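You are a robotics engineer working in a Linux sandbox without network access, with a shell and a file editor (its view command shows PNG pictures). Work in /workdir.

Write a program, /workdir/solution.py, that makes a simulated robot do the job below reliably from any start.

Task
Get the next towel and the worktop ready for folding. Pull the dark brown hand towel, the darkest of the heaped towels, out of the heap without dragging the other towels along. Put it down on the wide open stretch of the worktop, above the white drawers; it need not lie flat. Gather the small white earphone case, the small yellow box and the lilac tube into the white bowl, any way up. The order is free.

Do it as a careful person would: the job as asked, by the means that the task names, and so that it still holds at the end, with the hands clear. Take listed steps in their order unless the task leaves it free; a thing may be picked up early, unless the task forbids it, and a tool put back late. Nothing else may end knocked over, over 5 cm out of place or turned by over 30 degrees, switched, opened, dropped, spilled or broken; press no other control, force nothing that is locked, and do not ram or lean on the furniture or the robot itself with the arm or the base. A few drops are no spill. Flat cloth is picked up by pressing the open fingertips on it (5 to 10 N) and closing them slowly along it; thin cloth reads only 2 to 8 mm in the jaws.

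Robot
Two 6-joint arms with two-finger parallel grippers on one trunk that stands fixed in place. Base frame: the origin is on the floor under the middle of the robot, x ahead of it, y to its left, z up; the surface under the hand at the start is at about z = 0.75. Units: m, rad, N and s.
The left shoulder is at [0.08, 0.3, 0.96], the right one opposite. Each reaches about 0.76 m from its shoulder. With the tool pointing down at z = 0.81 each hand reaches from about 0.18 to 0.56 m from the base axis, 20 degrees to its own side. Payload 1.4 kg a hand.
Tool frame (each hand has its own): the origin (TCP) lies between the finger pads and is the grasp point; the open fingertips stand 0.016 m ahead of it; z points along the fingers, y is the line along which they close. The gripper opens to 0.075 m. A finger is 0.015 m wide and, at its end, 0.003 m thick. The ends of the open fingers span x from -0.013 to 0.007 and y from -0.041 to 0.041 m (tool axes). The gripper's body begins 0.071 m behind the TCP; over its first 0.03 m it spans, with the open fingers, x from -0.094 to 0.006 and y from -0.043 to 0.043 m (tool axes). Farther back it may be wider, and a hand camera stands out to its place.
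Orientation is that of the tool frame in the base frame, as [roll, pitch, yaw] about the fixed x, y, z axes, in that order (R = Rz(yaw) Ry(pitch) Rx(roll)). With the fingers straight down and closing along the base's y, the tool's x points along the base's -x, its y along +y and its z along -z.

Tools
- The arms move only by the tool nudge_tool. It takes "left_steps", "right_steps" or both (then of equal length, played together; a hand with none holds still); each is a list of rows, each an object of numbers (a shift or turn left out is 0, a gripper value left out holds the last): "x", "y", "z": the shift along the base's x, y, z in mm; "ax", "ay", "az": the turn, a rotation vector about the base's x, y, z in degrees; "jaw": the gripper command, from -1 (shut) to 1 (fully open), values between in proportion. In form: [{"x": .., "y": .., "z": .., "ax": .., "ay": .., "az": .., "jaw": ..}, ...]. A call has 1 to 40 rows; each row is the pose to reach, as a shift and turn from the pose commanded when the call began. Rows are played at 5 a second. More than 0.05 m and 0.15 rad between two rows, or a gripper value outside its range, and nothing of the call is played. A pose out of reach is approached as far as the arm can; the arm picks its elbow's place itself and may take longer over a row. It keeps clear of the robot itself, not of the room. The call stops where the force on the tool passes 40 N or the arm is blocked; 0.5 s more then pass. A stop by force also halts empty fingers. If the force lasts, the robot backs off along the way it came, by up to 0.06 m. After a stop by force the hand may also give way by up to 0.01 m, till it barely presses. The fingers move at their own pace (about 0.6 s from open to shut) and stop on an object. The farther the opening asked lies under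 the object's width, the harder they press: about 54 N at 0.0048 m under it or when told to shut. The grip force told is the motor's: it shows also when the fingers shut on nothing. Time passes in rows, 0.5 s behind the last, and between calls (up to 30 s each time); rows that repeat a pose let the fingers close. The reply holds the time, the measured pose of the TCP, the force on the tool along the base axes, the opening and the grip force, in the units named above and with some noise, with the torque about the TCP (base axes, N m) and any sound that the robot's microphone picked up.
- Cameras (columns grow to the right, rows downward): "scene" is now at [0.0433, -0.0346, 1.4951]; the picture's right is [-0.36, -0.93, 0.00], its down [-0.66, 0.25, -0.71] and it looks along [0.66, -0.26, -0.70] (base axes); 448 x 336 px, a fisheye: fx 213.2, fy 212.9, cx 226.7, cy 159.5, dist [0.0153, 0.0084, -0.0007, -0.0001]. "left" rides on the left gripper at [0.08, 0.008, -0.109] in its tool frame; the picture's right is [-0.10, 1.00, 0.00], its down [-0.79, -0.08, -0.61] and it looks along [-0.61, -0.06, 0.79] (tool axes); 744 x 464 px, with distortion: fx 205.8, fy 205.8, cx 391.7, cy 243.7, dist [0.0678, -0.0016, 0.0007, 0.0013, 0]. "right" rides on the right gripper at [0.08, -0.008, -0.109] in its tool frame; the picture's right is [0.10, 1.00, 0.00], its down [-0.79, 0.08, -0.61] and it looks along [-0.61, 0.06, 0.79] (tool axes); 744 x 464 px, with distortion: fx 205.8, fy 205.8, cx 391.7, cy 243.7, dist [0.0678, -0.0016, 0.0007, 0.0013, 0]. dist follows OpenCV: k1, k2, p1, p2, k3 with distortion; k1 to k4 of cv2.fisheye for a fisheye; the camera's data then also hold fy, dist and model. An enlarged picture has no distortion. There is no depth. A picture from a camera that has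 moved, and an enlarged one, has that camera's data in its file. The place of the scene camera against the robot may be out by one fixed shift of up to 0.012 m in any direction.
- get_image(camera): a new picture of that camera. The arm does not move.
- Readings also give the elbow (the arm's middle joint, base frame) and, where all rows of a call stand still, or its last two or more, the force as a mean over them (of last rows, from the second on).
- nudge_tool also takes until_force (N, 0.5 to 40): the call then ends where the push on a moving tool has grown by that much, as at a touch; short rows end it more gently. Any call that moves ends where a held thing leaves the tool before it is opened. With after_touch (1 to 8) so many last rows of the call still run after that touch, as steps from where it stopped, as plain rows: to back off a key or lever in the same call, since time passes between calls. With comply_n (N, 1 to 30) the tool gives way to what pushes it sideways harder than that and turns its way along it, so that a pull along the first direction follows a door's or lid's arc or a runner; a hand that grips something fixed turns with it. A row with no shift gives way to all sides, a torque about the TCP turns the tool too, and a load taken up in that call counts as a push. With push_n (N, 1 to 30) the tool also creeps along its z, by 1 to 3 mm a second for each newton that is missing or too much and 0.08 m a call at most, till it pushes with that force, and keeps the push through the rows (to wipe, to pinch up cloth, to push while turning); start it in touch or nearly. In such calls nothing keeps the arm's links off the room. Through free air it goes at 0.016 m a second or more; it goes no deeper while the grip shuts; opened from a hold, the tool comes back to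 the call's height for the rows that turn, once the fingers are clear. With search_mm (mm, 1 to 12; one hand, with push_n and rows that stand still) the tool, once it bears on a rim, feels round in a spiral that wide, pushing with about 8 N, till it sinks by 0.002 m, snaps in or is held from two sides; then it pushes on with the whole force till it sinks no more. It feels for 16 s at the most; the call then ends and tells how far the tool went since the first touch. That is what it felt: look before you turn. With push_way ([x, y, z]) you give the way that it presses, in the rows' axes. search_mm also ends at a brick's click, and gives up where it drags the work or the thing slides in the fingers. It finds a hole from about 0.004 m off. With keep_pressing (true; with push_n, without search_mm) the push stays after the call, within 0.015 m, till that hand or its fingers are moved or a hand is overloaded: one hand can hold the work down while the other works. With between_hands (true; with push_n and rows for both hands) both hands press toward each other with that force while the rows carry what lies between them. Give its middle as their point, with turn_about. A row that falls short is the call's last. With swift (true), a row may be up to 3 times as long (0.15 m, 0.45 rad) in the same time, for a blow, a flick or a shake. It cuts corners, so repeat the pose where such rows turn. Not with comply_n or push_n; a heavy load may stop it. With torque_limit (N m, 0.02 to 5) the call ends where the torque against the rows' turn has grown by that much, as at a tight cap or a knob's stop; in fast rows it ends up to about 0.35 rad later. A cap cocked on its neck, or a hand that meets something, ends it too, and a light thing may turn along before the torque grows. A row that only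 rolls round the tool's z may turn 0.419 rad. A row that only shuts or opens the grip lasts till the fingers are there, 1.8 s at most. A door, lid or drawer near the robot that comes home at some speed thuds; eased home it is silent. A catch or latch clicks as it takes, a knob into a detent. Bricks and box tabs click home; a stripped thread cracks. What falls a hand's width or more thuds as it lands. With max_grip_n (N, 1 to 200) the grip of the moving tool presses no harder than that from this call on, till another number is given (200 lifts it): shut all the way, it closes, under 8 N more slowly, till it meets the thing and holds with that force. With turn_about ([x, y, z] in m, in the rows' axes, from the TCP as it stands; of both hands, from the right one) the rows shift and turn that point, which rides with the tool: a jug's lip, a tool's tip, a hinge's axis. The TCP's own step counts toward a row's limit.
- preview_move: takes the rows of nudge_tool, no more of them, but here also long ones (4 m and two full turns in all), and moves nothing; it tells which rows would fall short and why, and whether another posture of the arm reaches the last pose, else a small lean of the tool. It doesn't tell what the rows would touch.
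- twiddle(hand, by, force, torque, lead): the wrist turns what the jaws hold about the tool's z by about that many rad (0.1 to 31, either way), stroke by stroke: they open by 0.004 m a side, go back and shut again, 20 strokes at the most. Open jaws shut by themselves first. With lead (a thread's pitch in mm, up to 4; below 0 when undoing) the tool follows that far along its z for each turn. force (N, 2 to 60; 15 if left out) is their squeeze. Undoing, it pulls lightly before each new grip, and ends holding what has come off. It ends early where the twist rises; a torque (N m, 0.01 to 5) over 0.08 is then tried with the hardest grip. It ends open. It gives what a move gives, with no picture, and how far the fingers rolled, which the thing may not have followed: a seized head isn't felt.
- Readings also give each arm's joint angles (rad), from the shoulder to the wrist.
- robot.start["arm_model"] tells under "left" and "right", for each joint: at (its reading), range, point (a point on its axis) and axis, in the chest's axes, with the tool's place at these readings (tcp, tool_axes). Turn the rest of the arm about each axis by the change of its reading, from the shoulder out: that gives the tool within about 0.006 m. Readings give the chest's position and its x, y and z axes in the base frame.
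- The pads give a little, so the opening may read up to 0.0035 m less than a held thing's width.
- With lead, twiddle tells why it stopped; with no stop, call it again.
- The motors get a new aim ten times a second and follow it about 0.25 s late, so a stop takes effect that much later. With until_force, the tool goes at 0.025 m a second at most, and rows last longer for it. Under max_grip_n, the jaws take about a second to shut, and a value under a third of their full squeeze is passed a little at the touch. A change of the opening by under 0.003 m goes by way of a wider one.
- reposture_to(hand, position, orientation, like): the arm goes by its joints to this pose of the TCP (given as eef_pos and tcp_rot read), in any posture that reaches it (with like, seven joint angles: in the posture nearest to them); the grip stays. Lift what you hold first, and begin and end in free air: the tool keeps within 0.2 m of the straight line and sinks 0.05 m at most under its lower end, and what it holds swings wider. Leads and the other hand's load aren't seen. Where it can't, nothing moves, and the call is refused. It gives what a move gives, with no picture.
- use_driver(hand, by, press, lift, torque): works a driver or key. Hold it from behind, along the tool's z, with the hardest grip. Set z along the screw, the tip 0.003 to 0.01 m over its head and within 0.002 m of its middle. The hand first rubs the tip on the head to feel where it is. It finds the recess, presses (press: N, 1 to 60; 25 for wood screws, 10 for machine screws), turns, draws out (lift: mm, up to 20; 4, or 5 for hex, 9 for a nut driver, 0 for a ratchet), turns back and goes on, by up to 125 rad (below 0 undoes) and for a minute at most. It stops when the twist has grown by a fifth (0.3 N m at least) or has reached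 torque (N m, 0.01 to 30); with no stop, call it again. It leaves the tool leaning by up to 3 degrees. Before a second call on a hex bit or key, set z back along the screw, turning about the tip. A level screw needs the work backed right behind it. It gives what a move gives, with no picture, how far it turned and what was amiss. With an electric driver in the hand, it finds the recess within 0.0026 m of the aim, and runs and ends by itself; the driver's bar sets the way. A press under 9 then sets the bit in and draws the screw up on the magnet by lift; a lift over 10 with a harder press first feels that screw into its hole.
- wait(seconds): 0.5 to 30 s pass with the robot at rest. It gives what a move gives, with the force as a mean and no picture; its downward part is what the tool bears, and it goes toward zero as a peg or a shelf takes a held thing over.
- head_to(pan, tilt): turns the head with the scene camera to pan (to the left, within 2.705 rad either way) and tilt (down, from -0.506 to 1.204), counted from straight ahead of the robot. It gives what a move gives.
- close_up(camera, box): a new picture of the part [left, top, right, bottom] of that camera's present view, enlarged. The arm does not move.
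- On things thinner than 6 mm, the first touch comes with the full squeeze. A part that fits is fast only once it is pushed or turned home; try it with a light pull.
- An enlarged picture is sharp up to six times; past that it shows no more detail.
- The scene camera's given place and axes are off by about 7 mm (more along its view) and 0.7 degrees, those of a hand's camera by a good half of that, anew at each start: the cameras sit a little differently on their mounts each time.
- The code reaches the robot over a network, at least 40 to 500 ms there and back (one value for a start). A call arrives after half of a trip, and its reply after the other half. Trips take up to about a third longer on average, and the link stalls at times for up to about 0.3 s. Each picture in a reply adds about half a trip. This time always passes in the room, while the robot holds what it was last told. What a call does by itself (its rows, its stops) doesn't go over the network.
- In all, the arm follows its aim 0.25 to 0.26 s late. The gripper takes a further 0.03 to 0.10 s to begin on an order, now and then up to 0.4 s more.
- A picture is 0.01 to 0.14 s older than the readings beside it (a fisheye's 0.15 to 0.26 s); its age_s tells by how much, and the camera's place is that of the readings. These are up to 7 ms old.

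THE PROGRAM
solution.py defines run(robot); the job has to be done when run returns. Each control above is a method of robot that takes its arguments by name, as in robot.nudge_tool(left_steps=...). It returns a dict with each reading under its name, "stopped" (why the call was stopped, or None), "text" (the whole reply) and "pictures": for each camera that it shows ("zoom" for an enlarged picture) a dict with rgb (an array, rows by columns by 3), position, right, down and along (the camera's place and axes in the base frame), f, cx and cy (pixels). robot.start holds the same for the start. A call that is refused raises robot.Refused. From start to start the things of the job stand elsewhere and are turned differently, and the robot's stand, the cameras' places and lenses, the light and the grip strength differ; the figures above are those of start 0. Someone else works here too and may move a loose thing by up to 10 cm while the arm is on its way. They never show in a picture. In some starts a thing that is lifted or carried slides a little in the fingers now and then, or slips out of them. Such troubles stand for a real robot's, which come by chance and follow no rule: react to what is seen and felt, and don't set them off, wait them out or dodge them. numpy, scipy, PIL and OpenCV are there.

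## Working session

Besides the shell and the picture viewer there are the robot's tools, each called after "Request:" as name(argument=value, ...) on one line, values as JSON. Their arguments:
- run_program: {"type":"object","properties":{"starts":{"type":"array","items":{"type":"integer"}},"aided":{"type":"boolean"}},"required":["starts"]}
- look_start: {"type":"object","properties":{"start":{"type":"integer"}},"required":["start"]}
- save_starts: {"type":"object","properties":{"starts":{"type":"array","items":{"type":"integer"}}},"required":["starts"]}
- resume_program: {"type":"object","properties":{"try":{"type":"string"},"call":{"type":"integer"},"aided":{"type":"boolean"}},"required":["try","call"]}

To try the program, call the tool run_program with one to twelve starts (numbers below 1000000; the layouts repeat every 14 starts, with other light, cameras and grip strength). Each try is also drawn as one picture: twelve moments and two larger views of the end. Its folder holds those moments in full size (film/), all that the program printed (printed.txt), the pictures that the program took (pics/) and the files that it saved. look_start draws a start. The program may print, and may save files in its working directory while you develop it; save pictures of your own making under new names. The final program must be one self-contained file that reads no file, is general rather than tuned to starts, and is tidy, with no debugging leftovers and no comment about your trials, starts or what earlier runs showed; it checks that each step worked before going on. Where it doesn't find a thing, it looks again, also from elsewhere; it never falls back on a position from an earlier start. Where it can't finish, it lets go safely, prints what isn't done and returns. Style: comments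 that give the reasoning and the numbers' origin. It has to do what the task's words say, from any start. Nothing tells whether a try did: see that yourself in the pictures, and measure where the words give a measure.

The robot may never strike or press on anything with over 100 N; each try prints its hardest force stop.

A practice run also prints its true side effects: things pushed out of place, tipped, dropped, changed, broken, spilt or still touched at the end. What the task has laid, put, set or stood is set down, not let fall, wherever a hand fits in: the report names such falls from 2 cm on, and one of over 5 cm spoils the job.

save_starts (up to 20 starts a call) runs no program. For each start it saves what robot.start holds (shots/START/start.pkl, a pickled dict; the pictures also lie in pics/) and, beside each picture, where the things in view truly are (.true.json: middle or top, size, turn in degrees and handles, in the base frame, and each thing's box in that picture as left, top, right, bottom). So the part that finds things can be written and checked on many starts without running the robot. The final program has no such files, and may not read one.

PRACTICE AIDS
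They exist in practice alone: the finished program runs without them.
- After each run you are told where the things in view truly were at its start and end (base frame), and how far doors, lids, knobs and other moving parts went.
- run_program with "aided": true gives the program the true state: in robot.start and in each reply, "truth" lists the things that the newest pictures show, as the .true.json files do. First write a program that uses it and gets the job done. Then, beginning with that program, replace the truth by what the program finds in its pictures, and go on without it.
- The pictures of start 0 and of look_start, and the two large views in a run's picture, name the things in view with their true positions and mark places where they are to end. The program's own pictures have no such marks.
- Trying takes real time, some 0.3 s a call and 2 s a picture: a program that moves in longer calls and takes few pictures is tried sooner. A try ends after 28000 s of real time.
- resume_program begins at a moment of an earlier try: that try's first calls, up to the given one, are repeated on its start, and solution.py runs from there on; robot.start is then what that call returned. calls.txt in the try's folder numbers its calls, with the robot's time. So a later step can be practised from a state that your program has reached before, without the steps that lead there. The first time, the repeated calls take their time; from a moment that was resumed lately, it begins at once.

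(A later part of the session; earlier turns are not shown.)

View /workdir/view/m.png

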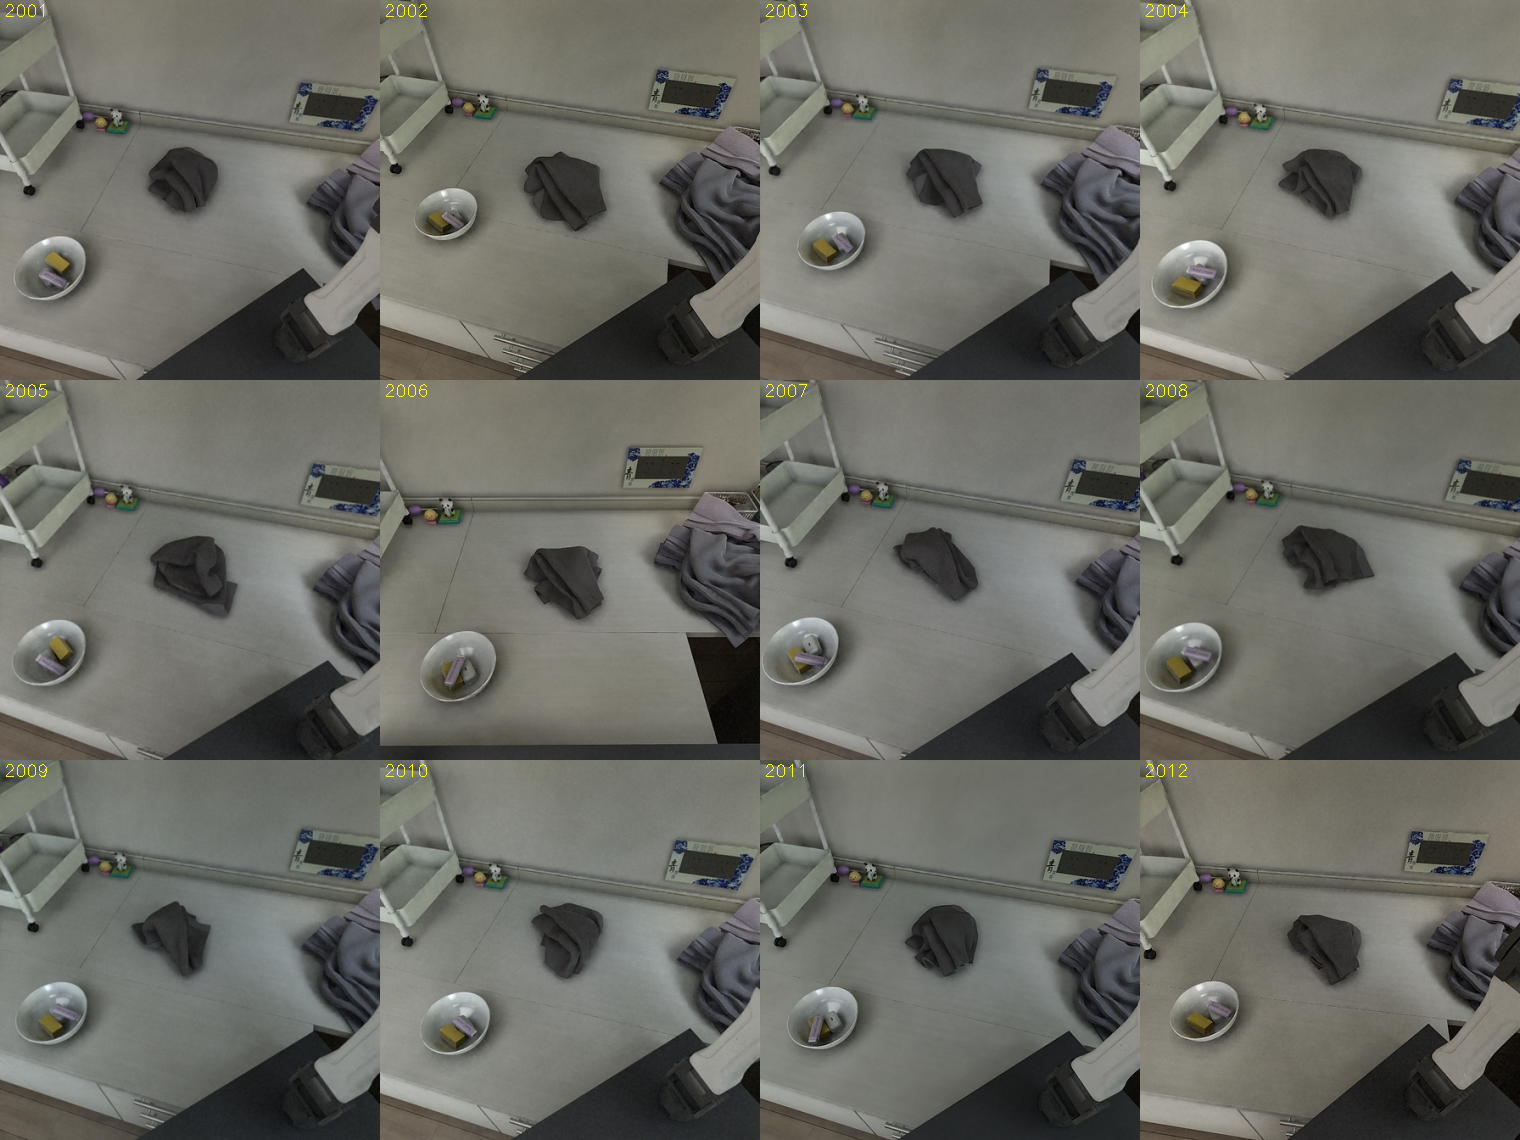

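Request:
run_program(starts=[2013,2014,3000,3001,3002,3005,3007,3008,3010,3012,3013,3014], aided=false)

```text
start 2013: the program ran to its end; ended at 147 s after 118 calls; force stops 0; side effects: none; picture: runs/029_start2013/film.png
truly, at the start (base frame, m): dark brown hand towel middle [0.274, -0.77, 0.763], its own corners [[0.238, -0.922, 0.753], [0.108, -0.651, 0.754], [0.108, -0.721, 0.754], [0.205, -0.925, 0.759]], 27% lying open; folding top top [0.537, -0.311, 0.75], turned -135.0 degrees; white earphone case middle [0.308, -0.18, 0.763], turned 168.0 degrees; white bowl middle [0.482, -0.003, 0.781], turned 39.0 degrees; yellow plaster box middle [0.319, -0.074, 0.763], turned 58.0 degrees; lilac hand cream tube middle [0.35, -0.255, 0.758], turned -140.0 degrees; top white drawer unit drawer middle [0.318, -0.275, 0.639], slid to 0.0 (shut 0.0, open 0.475)
truly, at the end (base frame, m): dark brown hand towel middle [0.626, -0.407, 0.784], its own corners [[0.792, -0.313, 0.754], [0.574, -0.406, 0.753], [0.584, -0.454, 0.753], [0.716, -0.409, 0.753]], 19% lying open; folding top top [0.537, -0.311, 0.75], turned -135.0 degrees; white earphone case middle [0.482, -0.015, 0.77], turned -171.0 degrees; white bowl middle [0.481, -0.003, 0.781], turned 40.0 degrees; yellow plaster box middle [0.467, 0.025, 0.776], turned 108.0 degrees; lilac hand cream tube middle [0.457, -0.024, 0.792], turned -52.0 degrees; slate grey hand towel middle [0.144, -0.725, 0.804], its own corners [[0.294, -0.781, 0.816], [0.015, -0.576, 0.734], [-0.055, -0.705, 0.819], [0.167, -0.938, 0.753]], 26% lying open; dark mauve bath towel middle [0.117, -0.789, 0.783], its own corners [[0.378, -0.769, 0.754], [-0.107, -0.793, 0.753], [-0.092, -0.699, 0.808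], [0.342, -0.711, 0.825]], 12% lying open; black brush case middle [-0.213, -0.649, 0.788], turned -135.0 degrees; mauve grey bath towel middle [0.09, -0.883, 0.815], its own corners [[0.34, -0.822, 0.755], [-0.13, -0.743, 0.811], [-0.146, -0.826, 0.814], [0.343, -0.844, 0.83]], 13% lying open; clear box lid middle [-0.272, -0.701, 0.833], turned to -0.0 degrees (shut 0.0, open 100.0); grey make-up box middle [-0.259, -0.694, 0.786], turned -135.0 degrees; clear storage box middle [-0.271, -0.702, 0.79], turned -135.0 degrees; face towel carton middle [-0.312, -0.752, 0.789], turned -135.0 degrees
truly, parts that move: top white drawer unit drawer slides from 0 (shut) to 475 (open) mm: 0 at the start, 0 to 0 on the way, 0 at the end; clear box lid turns from 0 (shut) to 100 (open) degrees: -0 at the start, -0 to -0 on the way, -0 at the end; second white drawer unit drawer slides from 0 (shut) to 475 (open) mm: -0 at the start, -0 to -0 on the way, -0 at the end; third white drawer unit drawer slides from 0 (shut) to 475 (open) mm: 0 at the start, 0 to 0 on the way, 0 at the end; trolley castor turns from 0 (shut) to 360 (open) degrees: 0 at the start, 0 to 0 on the way, 0 at the end; trolley wheel turns from 0 (shut) to 360 (open) degrees: 0 at the start, 0 to 0 on the way, 0 at the end; right white cupboard door turns from 0 (shut) to 108 (open) degrees: 0 at the start, 0 to 0 on the way, 0 at the end; left arm of the rose gold glasses turns from 0 (shut) to 90 (open) degrees: 0.5 at the start, 0.5 to 0.8 on the way, 0.8 at the end
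Done.

start 2014: the program ran to its end; ended at 252 s after 190 calls; force stops 0; side effects: water bowl was pushed out of place; picture: runs/029_start2014/film.png
truly, at the start (base frame, m): dark brown hand towel middle [0.309, -0.735, 0.763], its own corners [[0.274, -0.887, 0.753], [0.143, -0.615, 0.754], [0.143, -0.685, 0.754], [0.241, -0.89, 0.759]], 27% lying open; folding top top [0.573, -0.276, 0.75], turned -135.0 degrees; white earphone case middle [0.391, -0.107, 0.763], turned 41.0 degrees; white bowl middle [0.52, 0.151, 0.781], turned -58.0 degrees; yellow plaster box middle [0.336, -0.057, 0.763], turned 147.0 degrees; lilac hand cream tube middle [0.508, -0.115, 0.758], turned 22.0 degrees; top white drawer unit drawer middle [0.353, -0.24, 0.639], slid to 0.0 (shut 0.0, open 0.475)
truly, at the end (base frame, m): dark brown hand towel middle [0.637, -0.279, 0.782], its own corners [[0.645, -0.179, 0.754], [0.623, -0.217, 0.754], [0.598, -0.286, 0.753], [0.688, -0.222, 0.753]], 19% lying open; folding top top [0.573, -0.276, 0.75], turned -135.0 degrees; white earphone case middle [0.588, 0.245, 0.77], turned -22.0 degrees; white bowl middle [0.595, 0.261, 0.781], turned -90.0 degrees; yellow plaster box middle [0.605, 0.285, 0.774], turned -111.0 degrees; lilac hand cream tube middle [0.571, 0.278, 0.79], turned 98.0 degrees; slate grey hand towel middle [0.179, -0.689, 0.804], its own corners [[0.33, -0.747, 0.816], [0.05, -0.541, 0.734], [-0.02, -0.67, 0.819], [0.202, -0.905, 0.753]], 26% lying open; dark mauve bath towel middle [0.153, -0.754, 0.783], its own corners [[0.415, -0.737, 0.754], [-0.071, -0.757, 0.753], [-0.057, -0.664, 0.808], [0.378, -0.678, 0.825]], 12% lying open; black brush case middle [-0.178, -0.614, 0.788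], turned -135.0 degrees; mauve grey bath towel middle [0.125, -0.848, 0.814], its own corners [[0.377, -0.793, 0.754], [-0.094, -0.707, 0.811], [-0.111, -0.791, 0.814], [0.379, -0.81, 0.827]], 13% lying open; clear box lid middle [-0.237, -0.666, 0.833], turned to -0.0 degrees (shut 0.0, open 100.0); grey make-up box middle [-0.223, -0.659, 0.786], turned -135.0 degrees; clear storage box middle [-0.235, -0.667, 0.79], turned -135.0 degrees; face towel carton middle [-0.276, -0.716, 0.789], turned -135.0 degrees; black lipstick middle [0.028, -0.97, 0.825], turned -35.0 degrees; black hair clip middle [-0.187, -0.873, 0.758], turned -151.0 degrees
truly, parts that move: top white drawer unit drawer slides from 0 (shut) to 475 (open) mm: 0 at the start, 0 to 0 on the way, 0 at the end; clear box lid turns from 0 (shut) to 100 (open) degrees: -0 at the start, -0 to -0 on the way, -0 at the end; second white drawer unit drawer slides from 0 (shut) to 475 (open) mm: -0 at the start, -0 to -0 on the way, -0 at the end; third white drawer unit drawer slides from 0 (shut) to 475 (open) mm: 0 at the start, 0 to 0 on the way, 0 at the end; trolley castor turns from 0 (shut) to 360 (open) degrees: 0 at the start, 0 to 0 on the way, 0 at the end; trolley wheel turns from 0 (shut) to 360 (open) degrees: 0 at the start, 0 to 0 on the way, 0 at the end; right white cupboard door turns from 0 (shut) to 108 (open) degrees: 0 at the start, 0 to 0 on the way, 0 at the end; left arm of the rose gold glasses turns from 0 (shut) to 90 (open) degrees: 0.5 at the start, 0.5 to 0.8 on the way, 0.8 at the end
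white earphone case: it is not in the fingers
lilac tube: the bowl is out of the right hand's reach
Done.

start 3000: the program ran to its end; ended at 160 s after 119 calls; force stops 0; side effects: none; picture: runs/029_start3000/film.png
truly, at the start (base frame, m): dark brown hand towel middle [0.738, -0.401, 0.763], its own corners [[0.821, -0.534, 0.753], [0.536, -0.434, 0.754], [0.586, -0.484, 0.754], [0.799, -0.559, 0.759]], 27% lying open; folding top top [0.6, 0.11, 0.75], turned -90.0 degrees; white earphone case middle [0.369, 0.077, 0.763], turned -94.0 degrees; white bowl middle [0.34, 0.253, 0.781], turned -16.0 degrees; yellow plaster box middle [0.293, 0.108, 0.763], turned 79.0 degrees; lilac hand cream tube middle [0.466, 0.031, 0.758], turned 61.0 degrees; top white drawer unit drawer middle [0.419, -0.02, 0.639], slid to 0.0 (shut 0.0, open 0.475)
truly, at the end (base frame, m): dark brown hand towel middle [0.636, -0.021, 0.779], its own corners [[0.572, 0.018, 0.754], [0.561, 0.041, 0.76], [0.538, -0.003, 0.753], [0.644, -0.084, 0.753]], 18% lying open; folding top top [0.6, 0.11, 0.75], turned -90.0 degrees; white earphone case middle [0.347, 0.245, 0.77], turned 36.0 degrees; white bowl middle [0.34, 0.253, 0.781], turned -16.0 degrees; yellow plaster box middle [0.317, 0.269, 0.775], turned 117.0 degrees; lilac hand cream tube middle [0.367, 0.256, 0.792], turned 126.0 degrees; clear box lid middle [0.303, -0.738, 0.833], turned to -0.0 degrees (shut 0.0, open 100.0); black brush case middle [0.308, -0.66, 0.788], turned -90.0 degrees; grey make-up box middle [0.308, -0.724, 0.786], turned -90.0 degrees; lilac face cloth middle [-0.109, -0.801, 0.753], its own corners [[-0.273, -0.651, 0.753], [-0.259, -0.953, 0.753], [0.045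, -0.945, 0.753], [0.031, -0.643, 0.753]], 100% lying open; clear storage box middle [0.305, -0.738, 0.79], turned -90.0 degrees; sponge middle [0.1, -0.9, 0.766]; face towel carton middle [0.311, -0.802, 0.789], turned -90.0 degrees; trolley wheel middle [0.552, 0.583, 0.765], turned to 0.0 degrees (shut 0.0, open 360.0)
truly, parts that move: top white drawer unit drawer slides from 0 (shut) to 475 (open) mm: 0 at the start, 0 to 0 on the way, 0 at the end; clear box lid turns from 0 (shut) to 100 (open) degrees: -0 at the start, -0 to -0 on the way, -0 at the end; trolley castor turns from 0 (shut) to 360 (open) degrees: 0 at the start, 0 to 0 on the way, 0 at the end; trolley wheel turns from 0 (shut) to 360 (open) degrees: 0 at the start, 0 to 0 on the way, 0 at the end; left arm of the rose gold glasses turns from 0 (shut) to 90 (open) degrees: 0.5 at the start, 0.5 to 0.8 on the way, 0.8 at the end; black chest top drawer slides from 0 (shut) to 280 (open) mm: 0 at the start, 0 to 0 on the way, 0 at the end
Done.

start 3001: the program ran to its end; ended at 149 s after 122 calls; force stops 0; side effects: none; picture: runs/029_start3001/film.png
truly, at the start (base frame, m): dark brown hand towel middle [0.274, -0.77, 0.763], its own corners [[0.238, -0.922, 0.753], [0.108, -0.651, 0.754], [0.108, -0.721, 0.754], [0.205, -0.925, 0.759]], 27% lying open; folding top top [0.537, -0.311, 0.75], turned -135.0 degrees; white earphone case middle [0.248, -0.134, 0.763], turned 66.0 degrees; white bowl middle [0.494, 0.084, 0.781], turned -142.0 degrees; yellow plaster box middle [0.334, -0.095, 0.763], turned 169.0 degrees; lilac hand cream tube middle [0.408, -0.261, 0.758], turned -147.0 degrees; top white drawer unit drawer middle [0.318, -0.275, 0.639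], slid to 0.0 (shut 0.0, open 0.475)
truly, at the end (base frame, m): dark brown hand towel middle [0.602, -0.416, 0.78], its own corners [[0.655, -0.448, 0.753], [0.599, -0.34, 0.753], [0.58, -0.413, 0.753], [0.715, -0.464, 0.753]], 20% lying open; folding top top [0.537, -0.311, 0.75], turned -135.0 degrees; white earphone case middle [0.498, 0.066, 0.77], turned -169.0 degrees; white bowl middle [0.493, 0.084, 0.781], turned -142.0 degrees; yellow plaster box middle [0.482, 0.098, 0.773], turned -79.0 degrees; lilac hand cream tube middle [0.471, 0.062, 0.792], turned -61.0 degrees; slate grey hand towel middle [0.144, -0.726, 0.804], its own corners [[0.294, -0.785, 0.816], [0.015, -0.576, 0.735], [-0.055, -0.705, 0.819], [0.167, -0.94, 0.753]], 26% lying open; dark mauve bath towel middle [0.117, -0.79, 0.783], its own corners [[0.379, -0.77, 0.754], [-0.107, -0.793, 0.753], [-0.092, -0.699, 0.808], [0.342, -0.716, 0.828]], 12% lying open; black brush case middle [-0.213, -0.649, 0.788], turned -135.0 degrees; mauve grey bath towel middle [0.089, -0.883, 0.815], its own corners [[0.34, -0.826, 0.754], [-0.13, -0.743, 0.811], [-0.146, -0.826, 0.814], [0.344, -0.846, 0.832]], 13% lying open; clear box lid middle [-0.272, -0.701, 0.833], turned to -0.0 degrees (shut 0.0, open 100.0); grey make-up box middle [-0.259, -0.694, 0.786], turned -135.0 degrees; clear storage box middle [-0.271, -0.702, 0.79], turned -135.0 degrees
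truly, parts that move: top white drawer unit drawer slides from 0 (shut) to 475 (open) mm: 0 at the start, 0 to 0 on the way, 0 at the end; clear box lid turns from 0 (shut) to 100 (open) degrees: -0 at the start, -0 to -0 on the way, -0 at the end; second white drawer unit drawer slides from 0 (shut) to 475 (open) mm: -0 at the start, -0 to -0 on the way, -0 at the end; third white drawer unit drawer slides from 0 (shut) to 475 (open) mm: 0 at the start, 0 to 0 on the way, 0 at the end; trolley castor turns from 0 (shut) to 360 (open) degrees: 0 at the start, 0 to 0 on the way, 0 at the end; trolley wheel turns from 0 (shut) to 360 (open) degrees: 0 at the start, 0 to 0 on the way, 0 at the end; right white cupboard door turns from 0 (shut) to 108 (open) degrees: 0 at the start, 0 to 0 on the way, 0 at the end; left arm of the rose gold glasses turns from 0 (shut) to 90 (open) degrees: 0.5 at the start, 0.5 to 0.7 on the way, 0.7 at the end
Done.

start 3002: the program ran to its end; ended at 146 s after 118 calls; force stops 0; side effects: none; picture: runs/029_start3002/film.png
truly, at the start (base frame, m): dark brown hand towel middle [0.274, -0.77, 0.763], its own corners [[0.238, -0.922, 0.753], [0.107, -0.651, 0.754], [0.108, -0.721, 0.754], [0.205, -0.925, 0.759]], 27% lying open; folding top top [0.537, -0.311, 0.75], turned -135.0 degrees; white earphone case middle [0.268, -0.255, 0.763], turned 116.0 degrees; white bowl middle [0.473, 0.094, 0.781], turned 142.0 degrees; yellow plaster box middle [0.351, -0.108, 0.763], turned 174.0 degrees; lilac hand cream tube middle [0.373, -0.229, 0.758], turned 76.0 degrees; top white drawer unit drawer middle [0.318, -0.275, 0.639], slid to 0.0 (shut 0.0, open 0.475)
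truly, at the end (base frame, m): dark brown hand towel middle [0.606, -0.367, 0.781], its own corners [[0.68, -0.42, 0.754], [0.534, -0.244, 0.753], [0.536, -0.379, 0.758], [0.698, -0.401, 0.754]], 20% lying open; folding top top [0.537, -0.311, 0.75], turned -135.0 degrees; white earphone case middle [0.478, 0.078, 0.77], turned -168.0 degrees; white bowl middle [0.473, 0.094, 0.781], turned 142.0 degrees; yellow plaster box middle [0.464, 0.123, 0.775], turned 111.0 degrees; lilac hand cream tube middle [0.467, 0.078, 0.792], turned 102.0 degrees; slate grey hand towel middle [0.141, -0.727, 0.805], its own corners [[0.29, -0.788, 0.817], [0.015, -0.576, 0.734], [-0.055, -0.705, 0.819], [0.166, -0.939, 0.753]], 26% lying open; dark mauve bath towel middle [0.115, -0.789, 0.783], its own corners [[0.368, -0.752, 0.754], [-0.107, -0.792, 0.753], [-0.092, -0.699, 0.808], [0.336, -0.713, 0.831]], 12% lying open; black brush case middle [-0.214, -0.649, 0.788], turned -135.0 degrees; mauve grey bath towel middle [0.089, -0.883, 0.814], its own corners [[0.338, -0.821, 0.754], [-0.13, -0.743, 0.811], [-0.147, -0.826, 0.814], [0.341, -0.842, 0.829]], 13% lying open; clear box lid middle [-0.272, -0.701, 0.833], turned to -0.0 degrees (shut 0.0, open 100.0); grey make-up box middle [-0.259, -0.694, 0.786], turned -135.0 degrees; clear storage box middle [-0.271, -0.702, 0.79], turned -135.0 degrees; face towel carton middle [-0.312, -0.752, 0.789], turned -135.0 degrees; black lipstick middle [-0.007, -1.006, 0.825], turned -35.0 degrees
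truly, parts that move: top white drawer unit drawer slides from 0 (shut) to 475 (open) mm: 0 at the start, 0 to 0 on the way, 0 at the end; clear box lid turns from 0 (shut) to 100 (open) degrees: -0 at the start, -0 to -0 on the way, -0 at the end; second white drawer unit drawer slides from 0 (shut) to 475 (open) mm: -0 at the start, -0 to -0 on the way, -0 at the end; third white drawer unit drawer slides from 0 (shut) to 475 (open) mm: 0 at the start, 0 to 0 on the way, 0 at the end; trolley castor turns from 0 (shut) to 360 (open) degrees: 0 at the start, 0 to 0 on the way, 0 at the end; trolley wheel turns from 0 (shut) to 360 (open) degrees: 0 at the start, 0 to 0 on the way, 0 at the end; right white cupboard door turns from 0 (shut) to 108 (open) degrees: 0 at the start, 0 to 0 on the way, 0 at the end; left arm of the rose gold glasses turns from 0 (shut) to 90 (open) degrees: 0.5 at the start, 0.5 to 0.8 on the way, 0.8 at the end
Done.

start 3005: the program ran to its end; ended at 181 s after 142 calls; force stops 0; side effects: none; picture: runs/029_start3005/film.png
truly, at the start (base frame, m): dark brown hand towel middle [0.309, -0.735, 0.763], its own corners [[0.274, -0.887, 0.753], [0.143, -0.615, 0.754], [0.143, -0.685, 0.754], [0.241, -0.89, 0.759]], 27% lying open; folding top top [0.573, -0.276, 0.75], turned -135.0 degrees; white earphone case middle [0.249, -0.222, 0.763], turned -42.0 degrees; white bowl middle [0.511, 0.038, 0.781], turned -175.0 degrees; yellow plaster box middle [0.361, -0.047, 0.763], turned -117.0 degrees; lilac hand cream tube middle [0.306, -0.156, 0.758], turned 167.0 degrees; top white drawer unit drawer middle [0.353, -0.24, 0.639], slid to 0.0 (shut 0.0, open 0.475)
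truly, at the end (base frame, m): dark brown hand towel middle [0.612, -0.355, 0.78], its own corners [[0.687, -0.403, 0.753], [0.61, -0.282, 0.753], [0.59, -0.358, 0.753], [0.732, -0.392, 0.754]], 20% lying open; folding top top [0.573, -0.276, 0.75], turned -135.0 degrees; white earphone case middle [0.517, 0.02, 0.773], turned 15.0 degrees; white bowl middle [0.511, 0.038, 0.781], turned -175.0 degrees; yellow plaster box middle [0.507, 0.061, 0.774], turned 123.0 degrees; lilac hand cream tube middle [0.508, 0.016, 0.793], turned 112.0 degrees; slate grey hand towel middle [0.177, -0.691, 0.805], its own corners [[0.326, -0.751, 0.816], [0.05, -0.541, 0.734], [-0.02, -0.669, 0.819], [0.202, -0.903, 0.753]], 26% lying open; dark mauve bath towel middle [0.151, -0.754, 0.783], its own corners [[0.405, -0.72, 0.754], [-0.071, -0.757, 0.753], [-0.057, -0.663, 0.808], [0.371, -0.677, 0.831]], 12% lying open; black brush case middle [-0.178, -0.614, 0.788], turned -135.0 degrees; mauve grey bath towel middle [0.125, -0.848, 0.815], its own corners [[0.373, -0.786, 0.754], [-0.094, -0.707, 0.811], [-0.111, -0.791, 0.814], [0.378, -0.808, 0.828]], 13% lying open; clear box lid middle [-0.237, -0.666, 0.833], turned to -0.0 degrees (shut 0.0, open 100.0); grey make-up box middle [-0.223, -0.659, 0.786], turned -135.0 degrees; clear storage box middle [-0.235, -0.667, 0.79], turned -135.0 degrees; face towel carton middle [-0.276, -0.716, 0.789], turned -135.0 degrees; black lipstick middle [0.028, -0.97, 0.825], turned -35.0 degrees; black hair clip middle [-0.187, -0.873, 0.758], turned -151.0 degrees
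truly, parts that move: top white drawer unit drawer slides from 0 (shut) to 475 (open) mm: 0 at the start, 0 to 0 on the way, 0 at the end; clear box lid turns from 0 (shut) to 100 (open) degrees: -0 at the start, -0 to -0 on the way, -0 at the end; second white drawer unit drawer slides from 0 (shut) to 475 (open) mm: -0 at the start, -0 to -0 on the way, -0 at the end; third white drawer unit drawer slides from 0 (shut) to 475 (open) mm: 0 at the start, 0 to 0 on the way, 0 at the end; trolley castor turns from 0 (shut) to 360 (open) degrees: 0 at the start, 0 to 0 on the way, 0 at the end; trolley wheel turns from 0 (shut) to 360 (open) degrees: 0 at the start, 0 to 0 on the way, 0 at the end; right white cupboard door turns from 0 (shut) to 108 (open) degrees: 0 at the start, 0 to 0 on the way, 0 at the end; left arm of the rose gold glasses turns from 0 (shut) to 90 (open) degrees: 0.5 at the start, 0.5 to 0.8 on the way, 0.8 at the end
yellow box: it is not in the fingers
Done.

start 3007: the program ran to its end; ended at 174 s after 145 calls; force stops 0; side effects: none; picture: runs/029_start3007/film.png
truly, at the start (base frame, m): dark brown hand towel middle [0.274, -0.77, 0.763], its own corners [[0.238, -0.922, 0.753], [0.108, -0.651, 0.754], [0.108, -0.721, 0.754], [0.205, -0.925, 0.759]], 27% lying open; folding top top [0.537, -0.311, 0.75], turned -135.0 degrees; white earphone case middle [0.308, -0.18, 0.763], turned 168.0 degrees; white bowl middle [0.482, -0.003, 0.781], turned 39.0 degrees; yellow plaster box middle [0.319, -0.074, 0.763], turned 58.0 degrees; lilac hand cream tube middle [0.35, -0.255, 0.758], turned -140.0 degrees; top white drawer unit drawer middle [0.318, -0.275, 0.639], slid to 0.0 (shut 0.0, open 0.475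)
truly, at the end (base frame, m): dark brown hand towel middle [0.644, -0.388, 0.786], its own corners [[0.757, -0.29, 0.754], [0.587, -0.389, 0.753], [0.6, -0.455, 0.753], [0.718, -0.387, 0.753]], 17% lying open; folding top top [0.537, -0.311, 0.75], turned -135.0 degrees; white earphone case middle [0.486, -0.02, 0.77], turned -168.0 degrees; white bowl middle [0.482, -0.003, 0.781], turned 39.0 degrees; yellow plaster box middle [0.468, 0.013, 0.774], turned 110.0 degrees; lilac hand cream tube middle [0.464, -0.024, 0.794], turned -165.0 degrees; slate grey hand towel middle [0.142, -0.724, 0.804], its own corners [[0.292, -0.781, 0.815], [0.014, -0.577, 0.733], [-0.055, -0.705, 0.819], [0.166, -0.94, 0.753]], 26% lying open; dark mauve bath towel middle [0.116, -0.789, 0.783], its own corners [[0.374, -0.763, 0.754], [-0.107, -0.792, 0.753], [-0.092, -0.699, 0.808], [0.339, -0.711, 0.825]], 12% lying open; black brush case middle [-0.213, -0.649, 0.788], turned -135.0 degrees; mauve grey bath towel middle [0.089, -0.883, 0.815], its own corners [[0.338, -0.823, 0.754], [-0.13, -0.743, 0.811], [-0.147, -0.826, 0.813], [0.343, -0.843, 0.828]], 13% lying open; clear box lid middle [-0.272, -0.701, 0.833], turned to -0.0 degrees (shut 0.0, open 100.0); grey make-up box middle [-0.259, -0.694, 0.786], turned -135.0 degrees; clear storage box middle [-0.271, -0.702, 0.79], turned -135.0 degrees; face towel carton middle [-0.312, -0.752, 0.789], turned -135.0 degrees
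truly, parts that move: top white drawer unit drawer slides from 0 (shut) to 475 (open) mm: 0 at the start, 0 to 0 on the way, 0 at the end; clear box lid turns from 0 (shut) to 100 (open) degrees: -0 at the start, -0 to -0 on the way, -0 at the end; second white drawer unit drawer slides from 0 (shut) to 475 (open) mm: -0 at the start, -0 to -0 on the way, -0 at the end; third white drawer unit drawer slides from 0 (shut) to 475 (open) mm: 0 at the start, 0 to 0 on the way, 0 at the end; trolley castor turns from 0 (shut) to 360 (open) degrees: 0 at the start, 0 to 0 on the way, 0 at the end; trolley wheel turns from 0 (shut) to 360 (open) degrees: 0 at the start, 0 to 0 on the way, 0 at the end; right white cupboard door turns from 0 (shut) to 108 (open) degrees: 0 at the start, 0 to 0 on the way, 0 at the end; left arm of the rose gold glasses turns from 0 (shut) to 90 (open) degrees: 0.5 at the start, 0.5 to 0.8 on the way, 0.8 at the end
lilac tube: it is not in the fingers
Done.

start 3008: the program ran to its end; ended at 193 s after 122 calls; force stops 0; side effects: none; picture: runs/029_start3008/film.png
truly, at the start (base frame, m): dark brown hand towel middle [0.309, -0.735, 0.763], its own corners [[0.274, -0.887, 0.753], [0.143, -0.615, 0.754], [0.143, -0.685, 0.754], [0.241, -0.89, 0.759]], 27% lying open; folding top top [0.573, -0.276, 0.75], turned -135.0 degrees; white earphone case middle [0.391, -0.107, 0.763], turned 41.0 degrees; white bowl middle [0.52, 0.151, 0.781], turned -58.0 degrees; yellow plaster box middle [0.336, -0.057, 0.763], turned 147.0 degrees; lilac hand cream tube middle [0.508, -0.115, 0.758], turned 22.0 degrees; top white drawer unit drawer middle [0.353, -0.24, 0.639], slid to 0.0 (shut 0.0, open 0.475)
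truly, at the end (base frame, m): dark brown hand towel middle [0.63, -0.297, 0.781], its own corners [[0.695, -0.174, 0.754], [0.588, -0.262, 0.754], [0.607, -0.366, 0.753], [0.714, -0.264, 0.753]], 19% lying open; folding top top [0.573, -0.276, 0.75], turned -135.0 degrees; white earphone case middle [0.515, 0.17, 0.77], turned 17.0 degrees; white bowl middle [0.52, 0.152, 0.781], turned -58.0 degrees; yellow plaster box middle [0.518, 0.129, 0.773], turned -93.0 degrees; lilac hand cream tube middle [0.488, 0.161, 0.792], turned 123.0 degrees; slate grey hand towel middle [0.178, -0.688, 0.804], its own corners [[0.328, -0.744, 0.814], [0.049, -0.541, 0.733], [-0.02, -0.67, 0.819], [0.203, -0.901, 0.753]], 26% lying open; dark mauve bath towel middle [0.151, -0.753, 0.783], its own corners [[0.412, -0.724, 0.754], [-0.071, -0.757, 0.753], [-0.057, -0.664, 0.808], [0.375, -0.674, 0.825]], 12% lying open; black brush case middle [-0.178, -0.614, 0.788], turned -135.0 degrees; mauve grey bath towel middle [0.125, -0.847, 0.814], its own corners [[0.375, -0.785, 0.756], [-0.095, -0.708, 0.811], [-0.111, -0.791, 0.814], [0.379, -0.806, 0.829]], 14% lying open; clear box lid middle [-0.237, -0.666, 0.833], turned to -0.0 degrees (shut 0.0, open 100.0); grey make-up box middle [-0.223, -0.659, 0.786], turned -135.0 degrees; clear storage box middle [-0.235, -0.667, 0.79], turned -135.0 degrees; face towel carton middle [-0.276, -0.716, 0.789], turned -135.0 degrees; black lipstick middle [0.028, -0.97, 0.825], turned -35.0 degrees; black hair clip middle [-0.187, -0.873, 0.758], turned -151.0 degrees
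truly, parts that move: top white drawer unit drawer slides from 0 (shut) to 475 (open) mm: 0 at the start, 0 to 0 on the way, 0 at the end; clear box lid turns from 0 (shut) to 100 (open) degrees: -0 at the start, -0 to -0 on the way, -0 at the end; second white drawer unit drawer slides from 0 (shut) to 475 (open) mm: -0 at the start, -0 to -0 on the way, -0 at the end; third white drawer unit drawer slides from 0 (shut) to 475 (open) mm: 0 at the start, 0 to 0 on the way, 0 at the end; trolley wheel turns from 0 (shut) to 360 (open) degrees: 0 at the start, 0 to 0 on the way, 0 at the end; trolley castor turns from 0 (shut) to 360 (open) degrees: 0 at the start, 0 to 0 on the way, 0 at the end; right white cupboard door turns from 0 (shut) to 108 (open) degrees: 0 at the start, 0 to 0 on the way, 0 at the end; left arm of the rose gold glasses turns from 0 (shut) to 90 (open) degrees: 0.5 at the start, 0.5 to 0.8 on the way, 0.8 at the end
Done.

start 3010: the program ran to its end; ended at 202 s after 120 calls; force stops 0; side effects: none; picture: runs/029_start3010/film.png
truly, at the start (base frame, m): dark brown hand towel middle [0.38, -0.735, 0.763], its own corners [[0.344, -0.887, 0.753], [0.214, -0.615, 0.754], [0.214, -0.685, 0.754], [0.311, -0.89, 0.759]], 27% lying open; folding top top [0.643, -0.276, 0.75], turned -135.0 degrees; white earphone case middle [0.285, -0.19, 0.763], turned -94.0 degrees; white bowl middle [0.643, -0.007, 0.781], turned -120.0 degrees; yellow plaster box middle [0.438, -0.081, 0.763], turned 50.0 degrees; lilac hand cream tube middle [0.531, -0.249, 0.758], turned 174.0 degrees; top white drawer unit drawer middle [0.424, -0.24, 0.639], slid to 0.0 (shut 0.0, open 0.475)
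truly, at the end (base frame, m): dark brown hand towel middle [0.683, -0.426, 0.78], its own corners [[0.688, -0.456, 0.753], [0.693, -0.345, 0.753], [0.637, -0.384, 0.753], [0.733, -0.467, 0.755]], 19% lying open; folding top top [0.643, -0.276, 0.75], turned -135.0 degrees; white earphone case middle [0.653, -0.018, 0.77], turned -160.0 degrees; white bowl middle [0.643, -0.007, 0.781], turned -120.0 degrees; yellow plaster box middle [0.639, 0.021, 0.776], turned 132.0 degrees; lilac hand cream tube middle [0.638, -0.022, 0.792], turned 119.0 degrees; black brush case middle [-0.107, -0.614, 0.788], turned -135.0 degrees; clear box lid middle [-0.166, -0.666, 0.833], turned to -0.0 degrees (shut 0.0, open 100.0); grey make-up box middle [-0.153, -0.659, 0.786], turned -135.0 degrees; slate grey hand towel middle [0.249, -0.689, 0.804], its own corners [[0.399, -0.747, 0.816], [0.121, -0.541, 0.734], [0.051, -0.67, 0.819], [0.273, -0.904, 0.753]], 26% lying open; clear storage box middle [-0.165, -0.667, 0.79], turned -135.0 degrees; dark mauve bath towel middle [0.223, -0.754, 0.783], its own corners [[0.483, -0.73, 0.754], [-0.001, -0.757, 0.753], [0.014, -0.664, 0.808], [0.448, -0.676, 0.824]], 12% lying open; face towel carton middle [-0.206, -0.716, 0.789], turned -135.0 degrees; mauve grey bath towel middle [0.196, -0.848, 0.815], its own corners [[0.446, -0.789, 0.754], [-0.024, -0.707, 0.811], [-0.04, -0.791, 0.814], [0.449, -0.81, 0.828]], 13% lying open; black hair clip middle [-0.116, -0.873, 0.758], turned -151.0 degrees; black lipstick middle [0.099, -0.97, 0.825], turned -35.0 degrees
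truly, parts that move: top white drawer unit drawer slides from 0 (shut) to 475 (open) mm: 0 at the start, 0 to 0 on the way, 0 at the end; clear box lid turns from 0 (shut) to 100 (open) degrees: -0 at the start, -0 to -0 on the way, -0 at the end; pale blue case lid turns from 0 (shut) to 100 (open) degrees: -0 at the start, -0 to -0 on the way, -0 at the end; second white drawer unit drawer slides from 0 (shut) to 475 (open) mm: -0 at the start, -0 to -0 on the way, -0 at the end; third white drawer unit drawer slides from 0 (shut) to 475 (open) mm: 0 at the start, 0 to 0 on the way, 0 at the end; trolley castor turns from 0 (shut) to 360 (open) degrees: 0 at the start, 0 to 0 on the way, 0 at the end; trolley wheel turns from 0 (shut) to 360 (open) degrees: 0 at the start, 0 to 0 on the way, 0 at the end; right white cupboard door turns from 0 (shut) to 108 (open) degrees: 0 at the start, 0 to 0 on the way, 0 at the end
Done.

start 3012: the program ran to its end; ended at 146 s after 133 calls; force stops 0; side effects: none; picture: runs/029_start3012/film.png
truly, at the start (base frame, m): dark brown hand towel middle [0.274, -0.77, 0.763], its own corners [[0.238, -0.922, 0.753], [0.107, -0.651, 0.754], [0.108, -0.721, 0.754], [0.205, -0.925, 0.759]], 27% lying open; folding top top [0.537, -0.311, 0.75], turned -135.0 degrees; white earphone case middle [0.234, -0.282, 0.763], turned -80.0 degrees; white bowl middle [0.485, 0.066, 0.781], turned 85.0 degrees; yellow plaster box middle [0.353, -0.076, 0.763], turned 140.0 degrees; lilac hand cream tube middle [0.457, -0.179, 0.758], turned 129.0 degrees; top white drawer unit drawer middle [0.318, -0.275, 0.639], slid to 0.0 (shut 0.0, open 0.475)
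truly, at the end (base frame, m): dark brown hand towel middle [0.633, -0.379, 0.788], its own corners [[0.703, -0.307, 0.754], [0.558, -0.323, 0.754], [0.552, -0.476, 0.754], [0.716, -0.371, 0.753]], 17% lying open; folding top top [0.537, -0.311, 0.75], turned -135.0 degrees; white earphone case middle [0.489, 0.052, 0.77], turned 15.0 degrees; white bowl middle [0.485, 0.067, 0.781], turned 85.0 degrees; yellow plaster box middle [0.467, 0.096, 0.776], turned 119.0 degrees; lilac hand cream tube middle [0.472, 0.039, 0.792], turned 134.0 degrees; slate grey hand towel middle [0.143, -0.725, 0.804], its own corners [[0.293, -0.783, 0.816], [0.015, -0.576, 0.734], [-0.055, -0.705, 0.819], [0.166, -0.94, 0.753]], 26% lying open; dark mauve bath towel middle [0.116, -0.789, 0.783], its own corners [[0.377, -0.767, 0.754], [-0.107, -0.792, 0.753], [-0.092, -0.699, 0.808], [0.341, -0.713, 0.825]], 12% lying open; black brush case middle [-0.214, -0.649, 0.788], turned -135.0 degrees; mauve grey bath towel middle [0.089, -0.883, 0.814], its own corners [[0.339, -0.827, 0.754], [-0.13, -0.743, 0.811], [-0.147, -0.826, 0.813], [0.342, -0.844, 0.83]], 13% lying open; clear box lid middle [-0.272, -0.701, 0.833], turned to -0.0 degrees (shut 0.0, open 100.0); grey make-up box middle [-0.259, -0.694, 0.786], turned -135.0 degrees; clear storage box middle [-0.271, -0.702, 0.79], turned -135.0 degrees; face towel carton middle [-0.312, -0.752, 0.789], turned -135.0 degrees
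truly, parts that move: top white drawer unit drawer slides from 0 (shut) to 475 (open) mm: 0 at the start, 0 to 0 on the way, 0 at the end; clear box lid turns from 0 (shut) to 100 (open) degrees: -0 at the start, -0 to -0 on the way, -0 at the end; second white drawer unit drawer slides from 0 (shut) to 475 (open) mm: -0 at the start, -0 to -0 on the way, -0 at the end; third white drawer unit drawer slides from 0 (shut) to 475 (open) mm: 0 at the start, 0 to 0 on the way, 0 at the end; trolley castor turns from 0 (shut) to 360 (open) degrees: 0 at the start, 0 to 0 on the way, 0 at the end; trolley wheel turns from 0 (shut) to 360 (open) degrees: 0 at the start, 0 to 0 on the way, 0 at the end; right white cupboard door turns from 0 (shut) to 108 (open) degrees: 0 at the start, 0 to 0 on the way, 0 at the end; left arm of the rose gold glasses turns from 0 (shut) to 90 (open) degrees: 0.5 at the start, 0.5 to 0.8 on the way, 0.8 at the end
Done.

start 3013: the program ran to its end; ended at 153 s after 132 calls; force stops 0; side effects: none; picture: runs/029_start3013/film.png
truly, at the start (base frame, m): dark brown hand towel middle [0.309, -0.735, 0.763], its own corners [[0.274, -0.887, 0.753], [0.143, -0.615, 0.754], [0.143, -0.685, 0.754], [0.241, -0.89, 0.759]], 27% lying open; folding top top [0.573, -0.276, 0.75], turned -135.0 degrees; white earphone case middle [0.366, -0.054, 0.763], turned 166.0 degrees; white bowl middle [0.508, 0.107, 0.781], turned 44.0 degrees; yellow plaster box middle [0.327, -0.172, 0.763], turned 78.0 degrees; lilac hand cream tube middle [0.487, -0.203, 0.758], turned 178.0 degrees; top white drawer unit drawer middle [0.353, -0.24, 0.639], slid to 0.0 (shut 0.0, open 0.475)
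truly, at the end (base frame, m): dark brown hand towel middle [0.641, -0.338, 0.783], its own corners [[0.699, -0.385, 0.754], [0.574, -0.223, 0.754], [0.606, -0.317, 0.754], [0.719, -0.383, 0.756]], 19% lying open; folding top top [0.573, -0.276, 0.75], turned -135.0 degrees; white earphone case middle [0.507, 0.123, 0.77], turned -172.0 degrees; white bowl middle [0.508, 0.106, 0.781], turned 45.0 degrees; yellow plaster box middle [0.521, 0.082, 0.774], turned 114.0 degrees; lilac hand cream tube middle [0.487, 0.087, 0.791], turned 125.0 degrees; slate grey hand towel middle [0.178, -0.69, 0.804], its own corners [[0.328, -0.749, 0.817], [0.05, -0.541, 0.734], [-0.02, -0.67, 0.819], [0.202, -0.905, 0.753]], 26% lying open; dark mauve bath towel middle [0.152, -0.754, 0.783], its own corners [[0.412, -0.728, 0.754], [-0.071, -0.757, 0.753], [-0.057, -0.663, 0.808], [0.375, -0.677, 0.829]], 12% lying open; black brush case middle [-0.178, -0.614, 0.788], turned -135.0 degrees; mauve grey bath towel middle [0.125, -0.848, 0.815], its own corners [[0.375, -0.791, 0.754], [-0.094, -0.707, 0.811], [-0.111, -0.791, 0.813], [0.379, -0.81, 0.828]], 13% lying open; clear box lid middle [-0.237, -0.666, 0.833], turned to -0.0 degrees (shut 0.0, open 100.0); grey make-up box middle [-0.223, -0.659, 0.786], turned -135.0 degrees; clear storage box middle [-0.235, -0.667, 0.79], turned -135.0 degrees; face towel carton middle [-0.276, -0.716, 0.789], turned -135.0 degrees; black lipstick middle [0.028, -0.97, 0.825], turned -35.0 degrees; black hair clip middle [-0.187, -0.873, 0.758], turned -151.0 degrees
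truly, parts that move: top white drawer unit drawer slides from 0 (shut) to 475 (open) mm: 0 at the start, 0 to 0 on the way, 0 at the end; clear box lid turns from 0 (shut) to 100 (open) degrees: -0 at the start, -0 to -0 on the way, -0 at the end; second white drawer unit drawer slides from 0 (shut) to 475 (open) mm: -0 at the start, -0 to -0 on the way, -0 at the end; trolley castor turns from 0 (shut) to 360 (open) degrees: 0 at the start, 0 to 0 on the way, 0 at the end; trolley wheel turns from 0 (shut) to 360 (open) degrees: 0 at the start, 0 to 0 on the way, 0 at the end; right white cupboard door turns from 0 (shut) to 108 (open) degrees: 0 at the start, 0 to 0 on the way, 0 at the end; third white drawer unit drawer slides from 0 (shut) to 475 (open) mm: 0 at the start, 0 to 0 on the way, 0 at the end; pale blue case lid turns from 0 (shut) to 100 (open) degrees: -0 at the start, -0 to -0 on the way, -0 at the end
Done.

start 3014: the program ran to its end; ended at 145 s after 119 calls; force stops 0; side effects: none; picture: runs/029_start3014/film.png
truly, at the start (base frame, m): dark brown hand towel middle [0.738, -0.401, 0.763], its own corners [[0.821, -0.534, 0.753], [0.536, -0.434, 0.754], [0.586, -0.484, 0.754], [0.799, -0.559, 0.759]], 27% lying open; folding top top [0.6, 0.11, 0.75], turned -90.0 degrees; white earphone case middle [0.369, 0.077, 0.763], turned -94.0 degrees; white bowl middle [0.34, 0.253, 0.781], turned -16.0 degrees; yellow plaster box middle [0.293, 0.108, 0.763], turned 79.0 degrees; lilac hand cream tube middle [0.466, 0.031, 0.758], turned 61.0 degrees; top white drawer unit drawer middle [0.419, -0.02, 0.639], slid to 0.0 (shut 0.0, open 0.475)
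truly, at the end (base frame, m): dark brown hand towel middle [0.626, 0.0, 0.782], its own corners [[0.542, -0.048, 0.753], [0.532, 0.092, 0.754], [0.541, 0.013, 0.753], [0.616, -0.047, 0.753]], 18% lying open; folding top top [0.6, 0.11, 0.75], turned -90.0 degrees; white earphone case middle [0.348, 0.24, 0.77], turned 32.0 degrees; white bowl middle [0.34, 0.253, 0.781], turned -16.0 degrees; yellow plaster box middle [0.327, 0.274, 0.774], turned 117.0 degrees; lilac hand cream tube middle [0.346, 0.251, 0.794], turned 64.0 degrees; clear box lid middle [0.303, -0.738, 0.833], turned to -0.0 degrees (shut 0.0, open 100.0); black brush case middle [0.308, -0.66, 0.788], turned -90.0 degrees; lilac face cloth middle [-0.109, -0.801, 0.753], its own corners [[-0.273, -0.651, 0.753], [-0.259, -0.953, 0.753], [0.045, -0.945, 0.753], [0.031, -0.643, 0.753]], 100% lying open; grey make-up box middle [0.308, -0.724, 0.786], turned -90.0 degrees; clear storage box middle [0.305, -0.738, 0.79], turned -90.0 degrees; sponge middle [0.1, -0.9, 0.766]; face towel carton middle [0.311, -0.802, 0.789], turned -90.0 degrees; trolley castor middle [0.557, 0.583, 0.778], turned to 0.0 degrees (shut 0.0, open 360.0); trolley wheel middle [0.552, 0.583, 0.765], turned to 0.0 degrees (shut 0.0, open 360.0)
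truly, parts that move: top white drawer unit drawer slides from 0 (shut) to 475 (open) mm: 0 at the start, 0 to 0 on the way, 0 at the end; clear box lid turns from 0 (shut) to 100 (open) degrees: -0 at the start, -0 to -0 on the way, -0 at the end; trolley castor turns from 0 (shut) to 360 (open) degrees: 0 at the start, 0 to 0 on the way, 0 at the end; trolley wheel turns from 0 (shut) to 360 (open) degrees: 0 at the start, 0 to 0 on the way, 0 at the end; left arm of the rose gold glasses turns from 0 (shut) to 90 (open) degrees: 0.5 at the start, 0.5 to 0.7 on the way, 0.7 at the end; black chest top drawer slides from 0 (shut) to 280 (open) mm: 0 at the start, 0 to 0 on the way, 0 at the end
Done.
```

```bash
cd /workdir && md5sum solution.py dev/final_v2.py && ls runs/029_start2014 && cat runs/029_start2014/printed.txt && ls runs/029_start2014/pics | head -100 && wc -l runs/029_start2014/calls.txt
```

```text
936dc5ba204c64ff38b7f9a0a15b7af1  solution.py
936dc5ba204c64ff38b7f9a0a15b7af1  dev/final_v2.py
calls.txt
film
film.png
pics
printed.txt
solution.py
white earphone case: it is not in the fingers
lilac tube: the bowl is out of the right hand's reach
Done.
000_left.json
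000_left.png
000_right.json
000_right.png
000_scene.json
000_scene.png
007_zoom.json
007_zoom.png
012_left.json
012_left.png
016_left.json
016_left.png
019_left.json
019_left.png
030_zoom.json
030_zoom.png
038_right.json
038_right.png
041_right.json
041_right.png
045_right.json
045_right.png
052_right.json
052_right.png
059_right.json
059_right.png
071_left.json
071_left.png
074_left.json
074_left.png
078_left.json
078_left.png
081_left.json
081_left.png
091_left.json
091_left.png
098_left.json
098_left.png
108_right.json
108_right.png
111_right.json
111_right.png
115_right.json
115_right.png
122_right.json
122_right.png
125_right.json
125_right.png
128_right.json
128_right.png
144_zoom.json
144_zoom.png
149_left.json
149_left.png
152_left.json
152_left.png
155_left.json
155_left.png
159_left.json
159_left.png
165_left.json
165_left.png
172_left.json
172_left.png
177_zoom.json
177_zoom.png
179_zoom.json
179_zoom.png
181_scene.json
181_scene.png
185_right.json
185_right.png
188_right.json
188_right.png
220_zoom.json
220_zoom.png
190 runs/029_start2014/calls.txt
```

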